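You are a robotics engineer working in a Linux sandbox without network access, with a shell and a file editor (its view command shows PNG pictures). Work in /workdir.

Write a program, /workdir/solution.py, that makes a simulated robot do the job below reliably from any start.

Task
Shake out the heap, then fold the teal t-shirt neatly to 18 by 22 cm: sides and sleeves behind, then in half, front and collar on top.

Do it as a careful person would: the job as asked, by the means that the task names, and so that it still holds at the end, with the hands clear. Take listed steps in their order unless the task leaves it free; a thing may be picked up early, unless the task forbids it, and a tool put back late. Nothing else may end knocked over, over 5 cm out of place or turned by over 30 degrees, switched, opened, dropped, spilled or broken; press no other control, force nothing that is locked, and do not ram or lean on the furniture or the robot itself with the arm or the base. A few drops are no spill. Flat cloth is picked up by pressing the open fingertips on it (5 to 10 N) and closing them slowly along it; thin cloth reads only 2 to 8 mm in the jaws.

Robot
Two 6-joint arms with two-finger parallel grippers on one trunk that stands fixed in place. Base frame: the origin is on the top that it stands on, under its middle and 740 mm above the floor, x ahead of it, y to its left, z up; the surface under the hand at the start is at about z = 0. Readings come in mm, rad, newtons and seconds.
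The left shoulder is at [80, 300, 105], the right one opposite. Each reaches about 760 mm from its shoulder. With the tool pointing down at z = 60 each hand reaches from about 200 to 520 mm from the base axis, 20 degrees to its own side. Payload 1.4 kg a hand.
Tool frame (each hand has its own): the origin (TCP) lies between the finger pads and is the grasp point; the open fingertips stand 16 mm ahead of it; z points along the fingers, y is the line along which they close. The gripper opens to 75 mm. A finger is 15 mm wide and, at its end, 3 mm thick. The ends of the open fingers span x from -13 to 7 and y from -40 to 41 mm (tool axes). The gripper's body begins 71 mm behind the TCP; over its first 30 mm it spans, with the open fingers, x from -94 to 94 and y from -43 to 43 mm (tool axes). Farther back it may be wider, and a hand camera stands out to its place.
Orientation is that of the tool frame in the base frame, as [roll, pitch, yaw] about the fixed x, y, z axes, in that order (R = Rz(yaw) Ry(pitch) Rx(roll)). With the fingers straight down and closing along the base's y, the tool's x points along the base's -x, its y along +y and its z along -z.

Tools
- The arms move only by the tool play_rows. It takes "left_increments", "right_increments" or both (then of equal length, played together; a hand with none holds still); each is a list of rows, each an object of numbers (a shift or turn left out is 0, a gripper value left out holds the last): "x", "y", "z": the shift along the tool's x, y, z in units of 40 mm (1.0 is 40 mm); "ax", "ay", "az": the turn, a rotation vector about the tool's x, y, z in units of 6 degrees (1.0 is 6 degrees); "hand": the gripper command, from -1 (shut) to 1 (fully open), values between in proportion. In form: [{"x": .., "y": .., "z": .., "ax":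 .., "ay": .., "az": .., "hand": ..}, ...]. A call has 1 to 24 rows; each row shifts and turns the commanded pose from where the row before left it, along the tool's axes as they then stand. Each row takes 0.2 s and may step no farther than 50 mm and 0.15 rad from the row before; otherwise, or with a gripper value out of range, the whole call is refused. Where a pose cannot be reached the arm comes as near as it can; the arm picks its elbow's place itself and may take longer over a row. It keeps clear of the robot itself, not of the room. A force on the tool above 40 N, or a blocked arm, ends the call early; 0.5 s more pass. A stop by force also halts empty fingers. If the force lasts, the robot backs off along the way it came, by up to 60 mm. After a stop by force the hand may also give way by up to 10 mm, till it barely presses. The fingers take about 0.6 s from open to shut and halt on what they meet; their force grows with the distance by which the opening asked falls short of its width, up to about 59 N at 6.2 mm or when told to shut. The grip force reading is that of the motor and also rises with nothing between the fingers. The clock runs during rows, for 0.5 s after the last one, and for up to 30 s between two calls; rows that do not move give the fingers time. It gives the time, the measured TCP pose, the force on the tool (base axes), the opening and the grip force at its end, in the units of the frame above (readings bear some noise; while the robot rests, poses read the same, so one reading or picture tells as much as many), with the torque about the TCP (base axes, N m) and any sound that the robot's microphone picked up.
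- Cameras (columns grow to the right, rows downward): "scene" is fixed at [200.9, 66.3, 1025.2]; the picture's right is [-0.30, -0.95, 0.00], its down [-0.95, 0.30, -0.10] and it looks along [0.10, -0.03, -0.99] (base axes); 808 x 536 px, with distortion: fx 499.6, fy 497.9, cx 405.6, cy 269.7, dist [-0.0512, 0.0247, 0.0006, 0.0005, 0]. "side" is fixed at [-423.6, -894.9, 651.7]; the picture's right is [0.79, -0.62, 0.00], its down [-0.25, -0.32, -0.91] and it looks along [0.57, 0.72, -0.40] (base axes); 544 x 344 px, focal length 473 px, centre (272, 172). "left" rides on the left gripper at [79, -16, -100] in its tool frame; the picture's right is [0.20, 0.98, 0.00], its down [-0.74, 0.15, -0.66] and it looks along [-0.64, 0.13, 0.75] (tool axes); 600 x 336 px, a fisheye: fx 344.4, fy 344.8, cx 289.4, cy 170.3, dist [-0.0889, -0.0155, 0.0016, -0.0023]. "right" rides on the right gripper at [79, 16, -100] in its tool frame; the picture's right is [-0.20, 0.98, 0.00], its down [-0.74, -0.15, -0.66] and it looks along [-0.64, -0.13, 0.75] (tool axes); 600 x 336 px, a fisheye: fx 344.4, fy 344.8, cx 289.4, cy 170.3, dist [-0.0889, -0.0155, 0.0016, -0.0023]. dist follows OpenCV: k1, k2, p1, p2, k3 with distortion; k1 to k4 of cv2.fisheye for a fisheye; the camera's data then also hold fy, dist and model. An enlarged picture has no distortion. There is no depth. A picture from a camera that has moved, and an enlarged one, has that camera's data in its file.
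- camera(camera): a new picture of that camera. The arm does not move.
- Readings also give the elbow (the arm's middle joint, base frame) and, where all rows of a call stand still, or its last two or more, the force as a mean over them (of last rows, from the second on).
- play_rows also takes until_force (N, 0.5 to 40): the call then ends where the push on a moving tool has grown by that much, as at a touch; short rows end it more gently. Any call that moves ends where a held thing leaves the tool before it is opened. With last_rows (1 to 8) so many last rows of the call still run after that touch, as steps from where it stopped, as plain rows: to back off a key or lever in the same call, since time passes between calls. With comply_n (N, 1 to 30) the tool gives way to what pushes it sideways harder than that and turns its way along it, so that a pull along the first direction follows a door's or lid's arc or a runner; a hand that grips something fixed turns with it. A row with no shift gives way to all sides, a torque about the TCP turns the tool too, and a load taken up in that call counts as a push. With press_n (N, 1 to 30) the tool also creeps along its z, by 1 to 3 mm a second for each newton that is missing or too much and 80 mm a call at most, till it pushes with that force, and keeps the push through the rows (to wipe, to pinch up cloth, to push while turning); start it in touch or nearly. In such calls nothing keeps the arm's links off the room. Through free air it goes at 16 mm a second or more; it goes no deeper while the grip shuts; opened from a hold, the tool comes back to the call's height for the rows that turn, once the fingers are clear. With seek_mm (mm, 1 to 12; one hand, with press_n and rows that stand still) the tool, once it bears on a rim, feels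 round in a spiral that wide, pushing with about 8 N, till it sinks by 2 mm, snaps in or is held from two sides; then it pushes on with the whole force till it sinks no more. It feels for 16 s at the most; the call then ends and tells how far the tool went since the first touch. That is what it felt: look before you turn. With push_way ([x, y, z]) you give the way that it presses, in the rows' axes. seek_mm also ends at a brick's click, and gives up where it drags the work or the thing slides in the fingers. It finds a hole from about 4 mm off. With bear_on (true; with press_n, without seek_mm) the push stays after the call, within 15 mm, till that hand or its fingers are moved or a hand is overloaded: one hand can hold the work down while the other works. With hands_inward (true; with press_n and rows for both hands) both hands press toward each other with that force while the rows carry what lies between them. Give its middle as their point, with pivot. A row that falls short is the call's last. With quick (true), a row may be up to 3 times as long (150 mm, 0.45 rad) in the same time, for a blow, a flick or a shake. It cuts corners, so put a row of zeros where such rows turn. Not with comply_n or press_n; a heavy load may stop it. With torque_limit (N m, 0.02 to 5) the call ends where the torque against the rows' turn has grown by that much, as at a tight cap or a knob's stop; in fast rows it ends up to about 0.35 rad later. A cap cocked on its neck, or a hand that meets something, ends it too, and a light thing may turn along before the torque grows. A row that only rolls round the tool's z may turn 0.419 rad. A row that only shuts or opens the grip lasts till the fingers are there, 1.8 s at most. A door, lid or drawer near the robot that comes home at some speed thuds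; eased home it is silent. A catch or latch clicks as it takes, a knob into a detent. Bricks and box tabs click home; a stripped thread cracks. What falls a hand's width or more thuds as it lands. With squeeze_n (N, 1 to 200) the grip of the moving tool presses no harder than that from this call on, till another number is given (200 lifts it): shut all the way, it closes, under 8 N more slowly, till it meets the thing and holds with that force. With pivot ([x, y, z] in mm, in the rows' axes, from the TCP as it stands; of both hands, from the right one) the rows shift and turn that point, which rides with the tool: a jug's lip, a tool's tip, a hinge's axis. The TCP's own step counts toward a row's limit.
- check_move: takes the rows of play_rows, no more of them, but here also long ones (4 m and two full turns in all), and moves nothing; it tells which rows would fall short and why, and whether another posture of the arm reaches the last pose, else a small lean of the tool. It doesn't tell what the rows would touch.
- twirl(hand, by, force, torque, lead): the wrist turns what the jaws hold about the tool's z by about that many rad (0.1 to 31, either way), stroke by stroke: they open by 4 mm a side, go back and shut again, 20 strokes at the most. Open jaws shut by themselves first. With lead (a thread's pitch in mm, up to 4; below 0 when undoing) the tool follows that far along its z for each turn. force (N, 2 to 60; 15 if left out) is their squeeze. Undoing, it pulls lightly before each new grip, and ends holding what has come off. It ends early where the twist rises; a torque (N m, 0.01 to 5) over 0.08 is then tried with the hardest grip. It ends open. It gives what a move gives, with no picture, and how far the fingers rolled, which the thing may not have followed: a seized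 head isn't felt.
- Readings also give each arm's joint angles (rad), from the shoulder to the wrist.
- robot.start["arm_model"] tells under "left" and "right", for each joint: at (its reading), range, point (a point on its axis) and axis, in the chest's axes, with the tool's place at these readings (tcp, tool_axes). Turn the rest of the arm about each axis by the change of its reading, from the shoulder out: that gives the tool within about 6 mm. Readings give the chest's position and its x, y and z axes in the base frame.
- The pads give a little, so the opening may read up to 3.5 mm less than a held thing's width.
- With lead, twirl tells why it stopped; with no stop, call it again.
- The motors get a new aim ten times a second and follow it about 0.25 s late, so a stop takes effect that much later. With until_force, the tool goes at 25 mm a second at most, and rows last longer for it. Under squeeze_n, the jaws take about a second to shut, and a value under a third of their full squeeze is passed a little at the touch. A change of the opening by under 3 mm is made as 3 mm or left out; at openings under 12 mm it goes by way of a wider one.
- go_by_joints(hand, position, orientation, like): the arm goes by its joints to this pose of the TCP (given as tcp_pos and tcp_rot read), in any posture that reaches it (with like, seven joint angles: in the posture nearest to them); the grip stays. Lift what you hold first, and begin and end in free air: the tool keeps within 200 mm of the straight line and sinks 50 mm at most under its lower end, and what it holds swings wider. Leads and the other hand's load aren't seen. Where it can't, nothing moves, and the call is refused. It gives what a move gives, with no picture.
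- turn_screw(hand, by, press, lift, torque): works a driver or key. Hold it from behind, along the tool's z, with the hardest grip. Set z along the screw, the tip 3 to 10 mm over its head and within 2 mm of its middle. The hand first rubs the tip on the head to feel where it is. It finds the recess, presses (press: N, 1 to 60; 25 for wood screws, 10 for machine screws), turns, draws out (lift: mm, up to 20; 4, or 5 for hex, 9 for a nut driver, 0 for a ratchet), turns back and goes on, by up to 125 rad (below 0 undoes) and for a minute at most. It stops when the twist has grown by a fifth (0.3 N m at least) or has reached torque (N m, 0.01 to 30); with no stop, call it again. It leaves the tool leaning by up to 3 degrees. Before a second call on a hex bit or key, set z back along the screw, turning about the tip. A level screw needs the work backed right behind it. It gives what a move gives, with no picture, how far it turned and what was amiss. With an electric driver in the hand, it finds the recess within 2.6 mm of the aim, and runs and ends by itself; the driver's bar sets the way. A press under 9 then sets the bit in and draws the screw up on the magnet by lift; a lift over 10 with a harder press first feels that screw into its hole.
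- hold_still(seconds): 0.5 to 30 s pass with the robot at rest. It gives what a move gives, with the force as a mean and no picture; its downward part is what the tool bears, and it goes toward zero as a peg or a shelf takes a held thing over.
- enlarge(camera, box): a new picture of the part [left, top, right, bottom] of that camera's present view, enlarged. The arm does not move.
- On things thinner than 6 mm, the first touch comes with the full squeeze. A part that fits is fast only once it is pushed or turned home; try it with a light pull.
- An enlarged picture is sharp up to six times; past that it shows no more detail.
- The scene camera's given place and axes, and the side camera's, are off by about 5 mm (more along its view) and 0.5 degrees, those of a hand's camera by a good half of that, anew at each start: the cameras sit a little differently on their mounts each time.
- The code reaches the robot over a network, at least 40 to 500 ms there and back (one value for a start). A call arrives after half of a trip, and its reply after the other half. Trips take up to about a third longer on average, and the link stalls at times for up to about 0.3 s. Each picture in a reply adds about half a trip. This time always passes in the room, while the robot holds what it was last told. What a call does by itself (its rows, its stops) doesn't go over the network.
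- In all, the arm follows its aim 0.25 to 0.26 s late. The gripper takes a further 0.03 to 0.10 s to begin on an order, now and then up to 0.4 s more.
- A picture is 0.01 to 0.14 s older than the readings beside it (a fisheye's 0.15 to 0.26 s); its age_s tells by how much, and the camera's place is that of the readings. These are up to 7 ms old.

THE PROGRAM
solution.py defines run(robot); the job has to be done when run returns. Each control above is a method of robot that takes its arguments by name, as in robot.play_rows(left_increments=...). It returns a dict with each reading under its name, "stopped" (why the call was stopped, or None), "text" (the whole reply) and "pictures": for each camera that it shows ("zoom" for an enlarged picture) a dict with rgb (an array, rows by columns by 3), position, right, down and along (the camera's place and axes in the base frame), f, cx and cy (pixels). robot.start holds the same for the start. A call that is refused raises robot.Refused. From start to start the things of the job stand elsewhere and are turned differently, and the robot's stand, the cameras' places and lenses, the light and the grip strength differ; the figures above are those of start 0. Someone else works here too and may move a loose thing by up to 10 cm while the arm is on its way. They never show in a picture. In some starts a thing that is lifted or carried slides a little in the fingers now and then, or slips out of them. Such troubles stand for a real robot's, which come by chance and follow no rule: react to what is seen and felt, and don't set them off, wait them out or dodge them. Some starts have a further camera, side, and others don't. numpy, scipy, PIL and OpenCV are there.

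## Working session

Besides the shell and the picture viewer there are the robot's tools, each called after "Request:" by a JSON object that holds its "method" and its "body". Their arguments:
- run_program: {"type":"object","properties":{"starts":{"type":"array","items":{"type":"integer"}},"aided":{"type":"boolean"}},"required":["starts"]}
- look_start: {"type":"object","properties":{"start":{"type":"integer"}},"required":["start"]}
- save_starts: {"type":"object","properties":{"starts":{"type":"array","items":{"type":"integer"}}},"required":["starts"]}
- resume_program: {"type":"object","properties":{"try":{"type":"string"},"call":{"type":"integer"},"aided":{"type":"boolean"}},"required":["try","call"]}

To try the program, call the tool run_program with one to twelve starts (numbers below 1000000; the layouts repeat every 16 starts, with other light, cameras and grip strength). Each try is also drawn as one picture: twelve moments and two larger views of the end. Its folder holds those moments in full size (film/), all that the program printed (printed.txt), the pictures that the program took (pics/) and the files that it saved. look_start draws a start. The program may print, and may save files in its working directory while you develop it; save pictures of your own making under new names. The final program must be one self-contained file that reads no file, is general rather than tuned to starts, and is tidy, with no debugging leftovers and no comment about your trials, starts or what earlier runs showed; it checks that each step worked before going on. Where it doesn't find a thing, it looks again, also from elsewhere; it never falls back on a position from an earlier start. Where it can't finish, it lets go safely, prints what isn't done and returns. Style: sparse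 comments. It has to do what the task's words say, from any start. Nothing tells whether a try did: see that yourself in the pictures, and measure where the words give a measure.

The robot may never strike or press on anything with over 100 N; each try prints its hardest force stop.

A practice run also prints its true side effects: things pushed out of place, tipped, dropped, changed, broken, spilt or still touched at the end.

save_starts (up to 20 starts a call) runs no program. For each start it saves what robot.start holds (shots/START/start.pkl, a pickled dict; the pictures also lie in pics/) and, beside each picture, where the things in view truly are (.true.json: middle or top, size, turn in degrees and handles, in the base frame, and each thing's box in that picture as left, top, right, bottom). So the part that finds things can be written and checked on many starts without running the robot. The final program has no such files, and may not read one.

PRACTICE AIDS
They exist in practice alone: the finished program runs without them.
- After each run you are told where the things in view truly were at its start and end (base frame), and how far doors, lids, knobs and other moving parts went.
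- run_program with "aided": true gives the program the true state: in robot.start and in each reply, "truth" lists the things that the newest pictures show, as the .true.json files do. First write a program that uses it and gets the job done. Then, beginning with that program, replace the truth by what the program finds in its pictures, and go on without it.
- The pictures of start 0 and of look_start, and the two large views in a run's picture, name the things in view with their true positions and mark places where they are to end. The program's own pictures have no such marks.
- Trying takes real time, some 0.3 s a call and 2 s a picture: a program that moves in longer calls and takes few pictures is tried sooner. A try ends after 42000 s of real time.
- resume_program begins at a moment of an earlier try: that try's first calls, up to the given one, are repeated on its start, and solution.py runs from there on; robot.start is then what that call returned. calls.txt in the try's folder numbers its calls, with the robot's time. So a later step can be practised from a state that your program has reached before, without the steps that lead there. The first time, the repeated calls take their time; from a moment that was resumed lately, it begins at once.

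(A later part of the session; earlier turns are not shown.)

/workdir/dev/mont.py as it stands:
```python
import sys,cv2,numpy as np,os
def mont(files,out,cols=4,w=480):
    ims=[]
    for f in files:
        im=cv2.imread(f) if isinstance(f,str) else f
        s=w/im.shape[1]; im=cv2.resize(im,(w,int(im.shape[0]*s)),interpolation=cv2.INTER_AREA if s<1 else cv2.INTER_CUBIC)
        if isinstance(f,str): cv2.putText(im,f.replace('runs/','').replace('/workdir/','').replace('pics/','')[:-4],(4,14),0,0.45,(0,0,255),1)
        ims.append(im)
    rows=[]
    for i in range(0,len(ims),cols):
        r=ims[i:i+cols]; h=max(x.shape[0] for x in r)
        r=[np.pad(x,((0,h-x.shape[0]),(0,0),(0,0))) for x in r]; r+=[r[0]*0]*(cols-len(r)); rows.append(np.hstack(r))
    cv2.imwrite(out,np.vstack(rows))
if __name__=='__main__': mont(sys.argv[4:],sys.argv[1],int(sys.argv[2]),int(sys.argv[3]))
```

View /tmp/a.png

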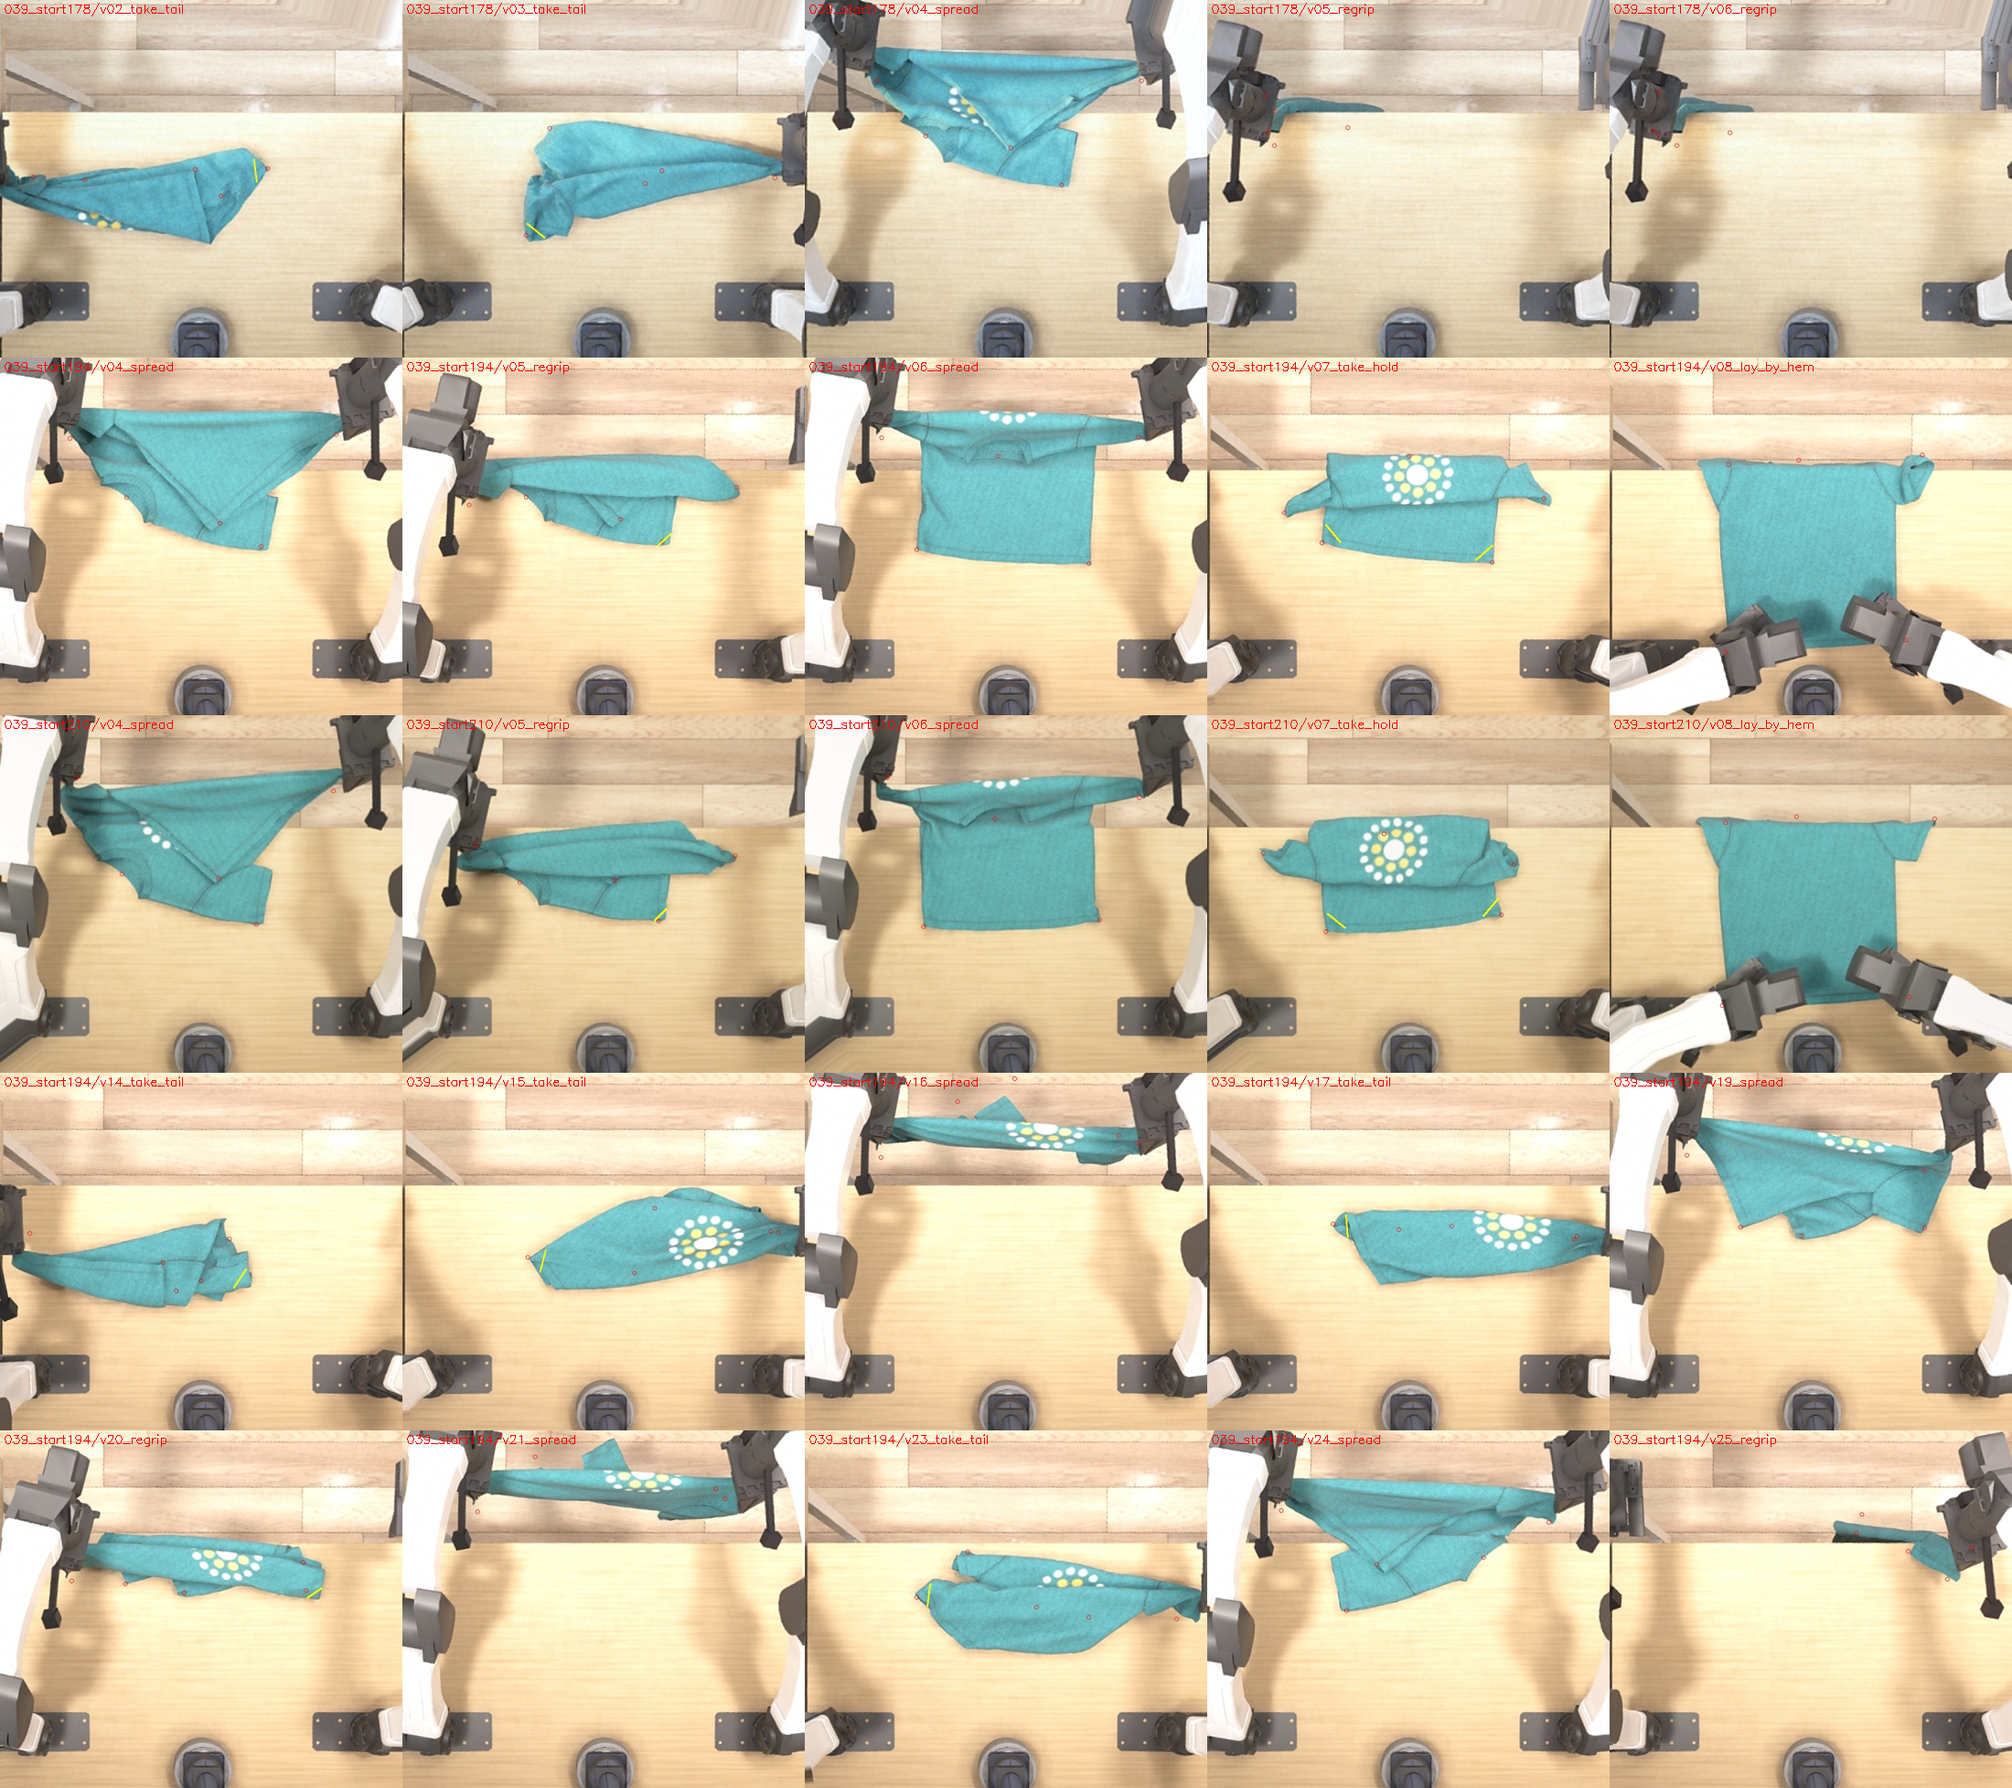

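```bash
cd /workdir && ls runs/038_start114/*.pkl runs/032_start128/v*fold_in* runs/032_start137/v*fold_in* runs/030_start20/v*fold_in* runs/032_start136/v*fold_in*; python3 dev/top.py /tmp/a.png 4 runs/038_start114/v0[1-4]*.pkl $(ls runs/032_start128/v*fold_in*.pkl | head -1) $(ls runs/032_start137/v*fold_in*.pkl | tail -1) $(ls runs/030_start20/v*fold_in*.pkl | head -1) $(ls runs/032_start136/v*fold_in*.pkl | head -1) 2>/dev/null; cut -c1-230 runs/038_start114/log.txt | head -60
```

```text
runs/030_start20/v12_fold_in_half.jpg
runs/030_start20/v12_fold_in_half.pkl
runs/030_start20/v14_fold_in_half.jpg
runs/030_start20/v14_fold_in_half.pkl
runs/032_start128/v14_fold_in_half.jpg
runs/032_start128/v14_fold_in_half.pkl
runs/032_start128/v16_fold_in_half.jpg
runs/032_start128/v16_fold_in_half.pkl
runs/032_start136/v19_fold_in_half.jpg
runs/032_start136/v19_fold_in_half.pkl
runs/032_start136/v21_fold_in_half.jpg
runs/032_start136/v21_fold_in_half.pkl
runs/032_start137/v14_fold_in_half.jpg
runs/032_start137/v14_fold_in_half.pkl
runs/032_start137/v16_fold_in_half.jpg
runs/032_start137/v16_fold_in_half.pkl
runs/032_start137/v31_fold_in_half.jpg
runs/032_start137/v31_fold_in_half.pkl
runs/032_start137/v33_fold_in_half.jpg
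runs/032_start137/v33_fold_in_half.pkl
runs/038_start114/v01_fold_in_half.pkl
runs/038_start114/v02_take_strip.pkl
runs/038_start114/v03_take_strip.pkl
runs/038_start114/v04_fold_in_half.pkl
runs/038_start114/v05_check_packet.pkl
began 19:13:20 /workdir/runs/038_start114
edge 399.0
#1    v01_fold_in_half area 57431 print 0 open 0.42 top 28.0 [[95, -27, 22], [104, 37, 25], [431, 90, -23], [436, -87, 7], [415, 14, -93]]
frame [ 82.07 -20.72] [1.   0.07] 428.0
   side left [84. 81. 73. 76. 79. 81. 82. 84. 86. 89. 90. 89. 89. 99. 79. 51.]
   side right [ 74.  76.  76.  78.  80.  81.  84.  85.  86.  86.  84.  83.  97.  95.  82. -45.]
#3    v02_take_strip area 57447 print 0 open 0.42 top 28.0 [[95, -27, 22], [104, 37, 25], [431, 90, -23], [436, -87, 7], [415, 14, -93]]
frame [ 82.06 -20.61] [1.   0.07] 428.0
   side left [84. 81. 73. 76. 79. 81. 82. 84. 86. 89. 90. 89. 89. 99. 79. 51.]
   side right [ 74.  76.  76.  78.  80.  81.  84.  85.  85.  86.  84.  83.  98.  95.  82. -45.]
    pinch left [302.24  58.49] closing 49 fingers [ 0.26 -0.23 -0.94]
    pinch right [310.72 -67.5 ] closing 139 fingers [ 0.23  0.26 -0.94]
    ? arms apart (-5, 'row', 5, 'balls', 5, 5)
#5 [144.3|12] move l [295  67  62] e[-8  8  2] F[-2  2 -1] o35.6 f0 t-0 | r [317 -71  66] e[ 7 -3  6] F[-2 -2 -1] o35.9 f0 t0
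    ? arms apart (-12, 'row', 0, 'balls', 5, 5)
#9 [146.5|35] move l [301  58   9] e[-1  0 16] F[0 1 9] o35.6 f0 t-1 | r [318 -59  15] e[12  3 22] F[ 0 -1 12] o35.9 f0 t0
    ? arms apart (-12, 'row', 0, 'balls', 5, 5)
#12 [148.9|109] move l [301  53  10] e[ 0 -5 17] F[-2  0  8] o2.4 f59 t-1 | r [314 -52  16] e[ 8 10 23] F[-1  0 11] o1.9 f59 t2
   halffold ({'left': np.float64(224.99999999999994), 'right': np.float64(224.99999999999997)}, (-70, 26, 8)) {'left': (np.float64(224.99999999999994), np.float64(59.1005796357037)), 'right': (np.float64(224.99999999999997), np.fl
    ? arms apart (-4, 'row', 0, 'balls', 5, 5)
    ? arms apart (-4, 'row', 0, 'balls', 5, 5)
#16 [152.8|213] move l [161  47  41] e[-3  3  7] F[2 0 1] o2.4 f59 t7 | r [180 -55  45] e[ 9  7 11] F[-1  0  2] o1.9 f59 t-6
#19 [159.0|374] move l [160  48  39] e[-4  4  5] F[ 0 -1  0] o22.4 f0 t7 | r [179 -57  42] e[8 5 8] F[0 0 0] o21.9 f0 t-7
#20 [159.9|397] move l [160  49  37] e[-4  5  6] F[1 0 2] o22.4 f0 t7 | r [179 -57  41] e[ 8  5 10] F[0 0 1] o21.9 f0 t-7
#21 [161.4|421] move l [161  72 102] e[-5  6  1] F[-2  1 -1] o22.4 f0 t0 | r [181 -81 103] e[8 3 2] F[ 0  0 -3] o21.9 f0 t-0
#22 [162.9|429] move l [226 226 121] e[-4  6  1] F[-1  0 -1] o22.4 f0 t0 | r [ 234 -216  124] e[4 4 4] F[-2  0 -2] o21.9 f0 t1
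#23 [164.8|437] move l [286 415 166] e[-4  5  1] F[-2 -1 -3] o74.8 f0 t1 | r [ 291 -409  168] e[1 1 3] F[ 0  1 -1] o75.1 f0 t0
#24    v03_take_strip area 49259 print 0 open 0.34 top 49.0 [[93, -30, 21], [98, 33, 25], [302, 87, 12], [314, -58, 22], [362, 18, 6]]
frame [ 79.4  -24.84] [0.99 0.13] 295.5740635428533
   side left [81. 79. 72. 82. 81. 83. 88. 90. 94. 96. 96.]
   side right [ 78.  80.  82.  96.  93.  86.  85.  91. 103. 107.  92.]
    pinch left [343.82  78.07] closing 53 fingers [ 0.42 -0.32 -0.85]
    pinch right [359.42 -51.  ] closing 143 fingers [ 0.32  0.42 -0.85]
#26 [167.6|448] move l [341  81  67] e[-3  3  7] F[-1  0  0] o35.9 f0 t-0 | r [367 -56  67] e[ 7 -5  7] F[-4 -1 -1] o35.9 f0 t0
#30 [169.9|474] move l [348  73  12] e[ 4 -5 19] F[0 1 6] o35.9 f0 t-0 | r [366 -43  21] e[12  1 28] F[-2 -3 16] o35.9 f0 t0
#33 [172.0|532] move l [350  71  13] e[ 6 -7 20] F[0 1 5] o2.7 f59 t-1 | r [370 -36  23] e[16  9 30] F[-1 -1  8] o1.9 f59 t0
#36 [176.6|650] move l [495  93  81] e[ -6   3 -11] F[-2  1 -2] o2.7 f59 t-1 | r [530 -18 102] e[ 8 -2 10] F[-5 -2 -2] o1.9 f59 t0
#37    v04_fold_in_half area 70726 print 0 open 0.47 top 90.0 [[140, -32, 22], [146, 35, 25], [461, 103, 70], [480, -31, 62], [531, 40, 68]]
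frame [126.71 -23.85] [0.99 0.12] 428.0
   side left [83. 81. 73. 77. 79. 81. 83. 85. 83. 86. 87. 90. 91. 92.]
   side right [ 76.  77.  77.  78.  81.  84.  86.  86.  86.  82.  84.  88.  89.  96. 104. 112.]
   halffold ((-70, 26, 8), -10) {'left': (np.float64(275.6065162713487), np.float64(70.67913944495618)), 'right': (np.float64(274.2049274192835), np.float64(-44.25532293968038))}
#39 [180.2|752] move l [272  64  24] e[ 1 -1  6] F[ 2 -1  2] o2.4 f58 t7 | r [304 -40  34] e[17  9 16] F[1 1 4] o1.9 f59 t-8
#40 [181.3|783] move l [272  65  24] e[1 0 6] F[ 2 -2  0] o21.6 f0 t7 | r [301 -40  31] e[15  8 13] F[2 1 2] o21.6 f0 t-8
#41 [182.4|815] move l [245  67  16] e[-4  4  1] F[ 1 -1  0] o21.6 f0 t7 | r [285 -40  32] e[20 11 17] F[4 1 2] o21.9 f0 t-9
#42 [183.9|854] move l [246  91  83] e[-5  6 -2] F[ 0  0 -1] o21.6 f0 t-0 | r [273 -72  88] e[6 2 3] F[ 0  0 -2] o21.9 f0 t0
#43 [185.4|858] move l [225 224 121] e[-5  4  1] F[-1  0 -2] o21.6 f0 t-0 | r [ 234 -217  124] e[4 3 4] F[-1  0  0] o21.9 f0 t1
#44 [187.1|862] move l [287 414 166] e[-3  4  1] F[-2 -2 -2] o75.1 f0 t0 | r [ 292 -407  167] e[2 3 2] F[-2  1 -2] o75.1 f0 t0
#45    v05_check_packet area 45746 print 424 open 0.33 top 46.0 [[127, -22, 21], [135, 40, 25], [341, 68, 8], [353, -41, 17], [265, 0, 15]]
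folded 206.97706604003906 273.4942321777344 0.8875575466015977 627 111.5437134042076
Traceback (most recent call last):
  File "solution.py", line 1184, in run
    try: experiment(Spy(robot))
         ~~~~~~~~~~^^^^^^^^^^^^
  File "solution.py", line 1214, in experiment
    job.fold_in_half()
    ~~~~~~~~~~~~~~~~^^
  File "solution.py", line 1042, in fold_in_half
    self.check_packet()
    ~~~~~~~~~~~~~~~~~^^
```

View /tmp/a.png

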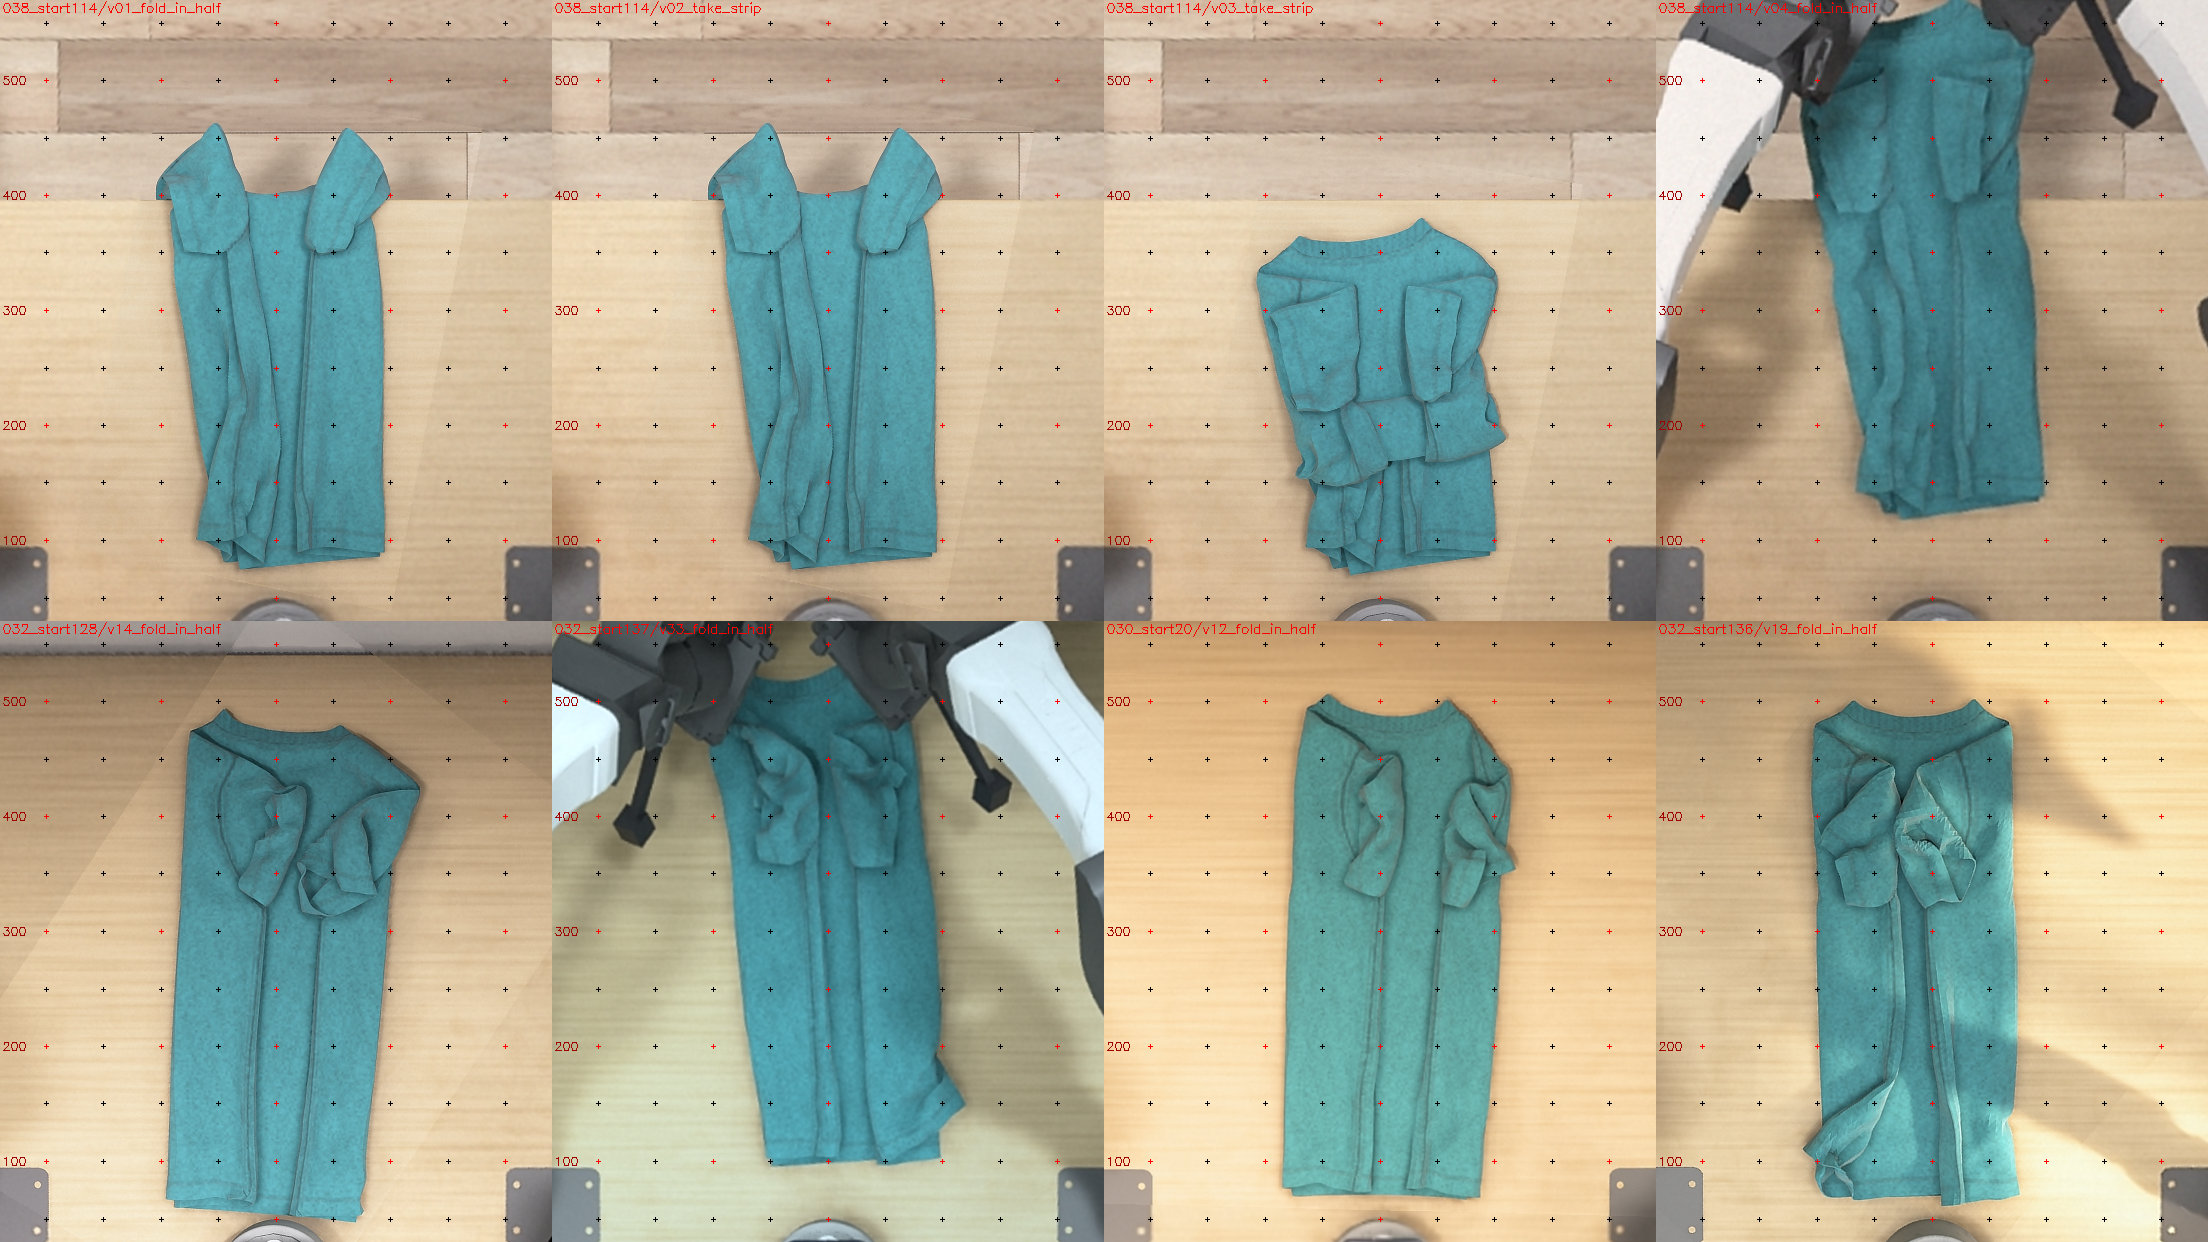

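```bash
cd /workdir && grep -A1 "leant" runs/03[0-9]_*/log.txt | grep -v "^--" | cut -c1-250; echo; cat runs/039_start194/printed.txt | head -20; ls runs/039_start194; head -5 runs/039_start194/calls.txt | cut -c1-300
```

```text
runs/030_start27/log.txt:   ! ['the left forearm leant on something, up to 19 N']
runs/030_start27/log.txt-#143 [256.5|8027] fold_in_half l [484  56  25] e[-17   3   7] F[-4  2 -1] o2.3 f57 t-2 | r [485 -49  21] e[-1  1  3] F[-4 -2  0] o2.3 f57 t-0
runs/030_start27/log.txt:   ! ['the left forearm leant on something, up to 20 N']
runs/030_start27/log.txt-#165 [260.8|8190] give_up_hold l [490  50  26] e[ 2 -2  8] F[ 3 -1  1] o2.1 f57 t-0 | r [485 -49  21] e[-1  1  3] F[-3 -1  0] o2.3 f56 t-0
runs/030_start27/log.txt:   ! ['the left forearm leant on something, up to 16 N', 'stopped in row 9 (left hand): the arm was blocked; the commanded pose is now the measured one']
runs/030_start27/log.txt-#172 [277.4|8544] take_tail l [487  43 132] e[0 0 0] F[ 2 -2  1] o3.5 f19 t13
runs/030_start27/log.txt:   ! ['the left forearm leant on something, up to 5 N']
runs/030_start27/log.txt-#174 [283.6|8719] take_tail l [ 261 -197  545] e[1 3 5] F[-1  1 -1] o3.5 f19 t0
runs/039_start139/log.txt:   ! ['the left forearm leant on something, up to 11 N', 'stopped in row 7 (left hand): the arm was blocked; the commanded pose is now the measured one']
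runs/039_start139/log.txt-#124 [260.6|5766] fold_in_half l [487  30  70] e[0 0 0] F[1 0 0] o1.7 f57 t0 | r [464 -83  82] e[0 0 0] F[0 0 0] o2.9 f56 t0
runs/039_start139/log.txt:   ! ['the left forearm leant on something, up to 4 N']
runs/039_start139/log.txt-#125 [261.6|5781] give_up_hold l [486  29  62] e[ 0 -1  2] F[ 2 -2  1] o1.7 f57 t0 | r [464 -83  66] e[0 0 6] F[1 1 2] o2.9 f57 t0
runs/039_start194/log.txt:   ! ['the right forearm leant on something, up to 6 N']
runs/039_start194/log.txt-#60 [105.4|3367] grasp l [366 177   4] e[ 1  1 11] F[0 3 6] o1.5 f59 t1 | r [115 158   7] e[ 8 13 19] F[-1 -5  1] o0.0 f45 t-0
runs/039_start194/log.txt:   ! ['the right forearm leant on something, up to 5 N']
runs/039_start194/log.txt-#61 [107.0|3415] grasp l [368 176   9] e[ 2 -1  6] F[0 0 1] o1.5 f59 t1 | r [104 140   7] e[-3  0 14] F[2 4 6] o35.9 f0 t1

calls.txt
film
film.png
log.txt
pics
printed.txt
solution.py
v01_take_hold.jpg
v01_take_hold.pkl
v02_take_tail.jpg
v02_take_tail.pkl
v03_take_tail.jpg
v03_take_tail.pkl
v04_spread.jpg
v04_spread.pkl
v05_regrip.jpg
v05_regrip.pkl
v06_spread.jpg
v06_spread.pkl
v07_take_hold.jpg
v07_take_hold.pkl
v08_lay_by_hem.jpg
v08_lay_by_hem.pkl
v09_lay_by_hem.jpg
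v09_lay_by_hem.pkl
v10_fold_side.jpg
v10_fold_side.pkl
v11_fold_side.jpg
v11_fold_side.pkl
v12_fold_side.jpg
v12_fold_side.pkl
v13_take_hold.jpg
v13_take_hold.pkl
v14_take_tail.jpg
v14_take_tail.pkl
v15_take_tail.jpg
v15_take_tail.pkl
v16_spread.jpg
v16_spread.pkl
v17_take_tail.jpg
v17_take_tail.pkl
v18_take_tail.jpg
v18_take_tail.pkl
v19_spread.jpg
v19_spread.pkl
v20_regrip.jpg
v20_regrip.pkl
v21_spread.jpg
v21_spread.pkl
v22_take_tail.jpg
v22_take_tail.pkl
v23_take_tail.jpg
v23_take_tail.pkl
v24_spread.jpg
v24_spread.pkl
v25_regrip.jpg
v25_regrip.pkl
z09_lay_by_hem.jpg
z10_fold_side.jpg
z12_fold_side.jpg
1 1.7 s play_rows
2 1.8 s camera
3 5.2 s play_rows
4 5.3 s camera
5 6.7 s play_rows
```

```bash
cd /workdir && ls runs/039_start139/film runs/039_start139/pics | head -40; ls shots/11 shots/11/pics shots/27/pics 2>/dev/null; python3 dev/mont.py /tmp/a.png 2 900 shots/11/pics/*scene.png shots/11/pics/*left.png runs/039_start139/film/$(ls runs/039_start139/film | sed -n 10p) runs/039_start139/film/$(ls runs/039_start139/film | sed -n 11p)
```

```text
runs/039_start139/film:
00_0s.png
01_21s.png
02_60s.png
03_80s.png
04_105s.png
05_130s.png
06_172s.png
07_190s.png
08_205s.png
09_230s.png
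10_255s.png
11_282s.png

runs/039_start139/pics:
000_left.json
000_left.png
000_right.json
000_right.png
000_scene.json
000_scene.png
000_side.json
000_side.png
002_scene.json
002_scene.png
004_scene.json
004_scene.png
014_scene.json
014_scene.png
023_scene.json
023_scene.png
033_scene.json
033_scene.png
035_scene.json
035_scene.png
049_scene.json
049_scene.png
054_scene.json
054_scene.png
063_scene.json
shots/11:
pics
start.pkl

shots/11/pics:
000_left.json
000_left.png
000_left.true.json
000_right.json
000_right.png
000_right.true.json
000_scene.json
000_scene.png
000_scene.true.json
000_side.json
000_side.png
000_side.true.json
```

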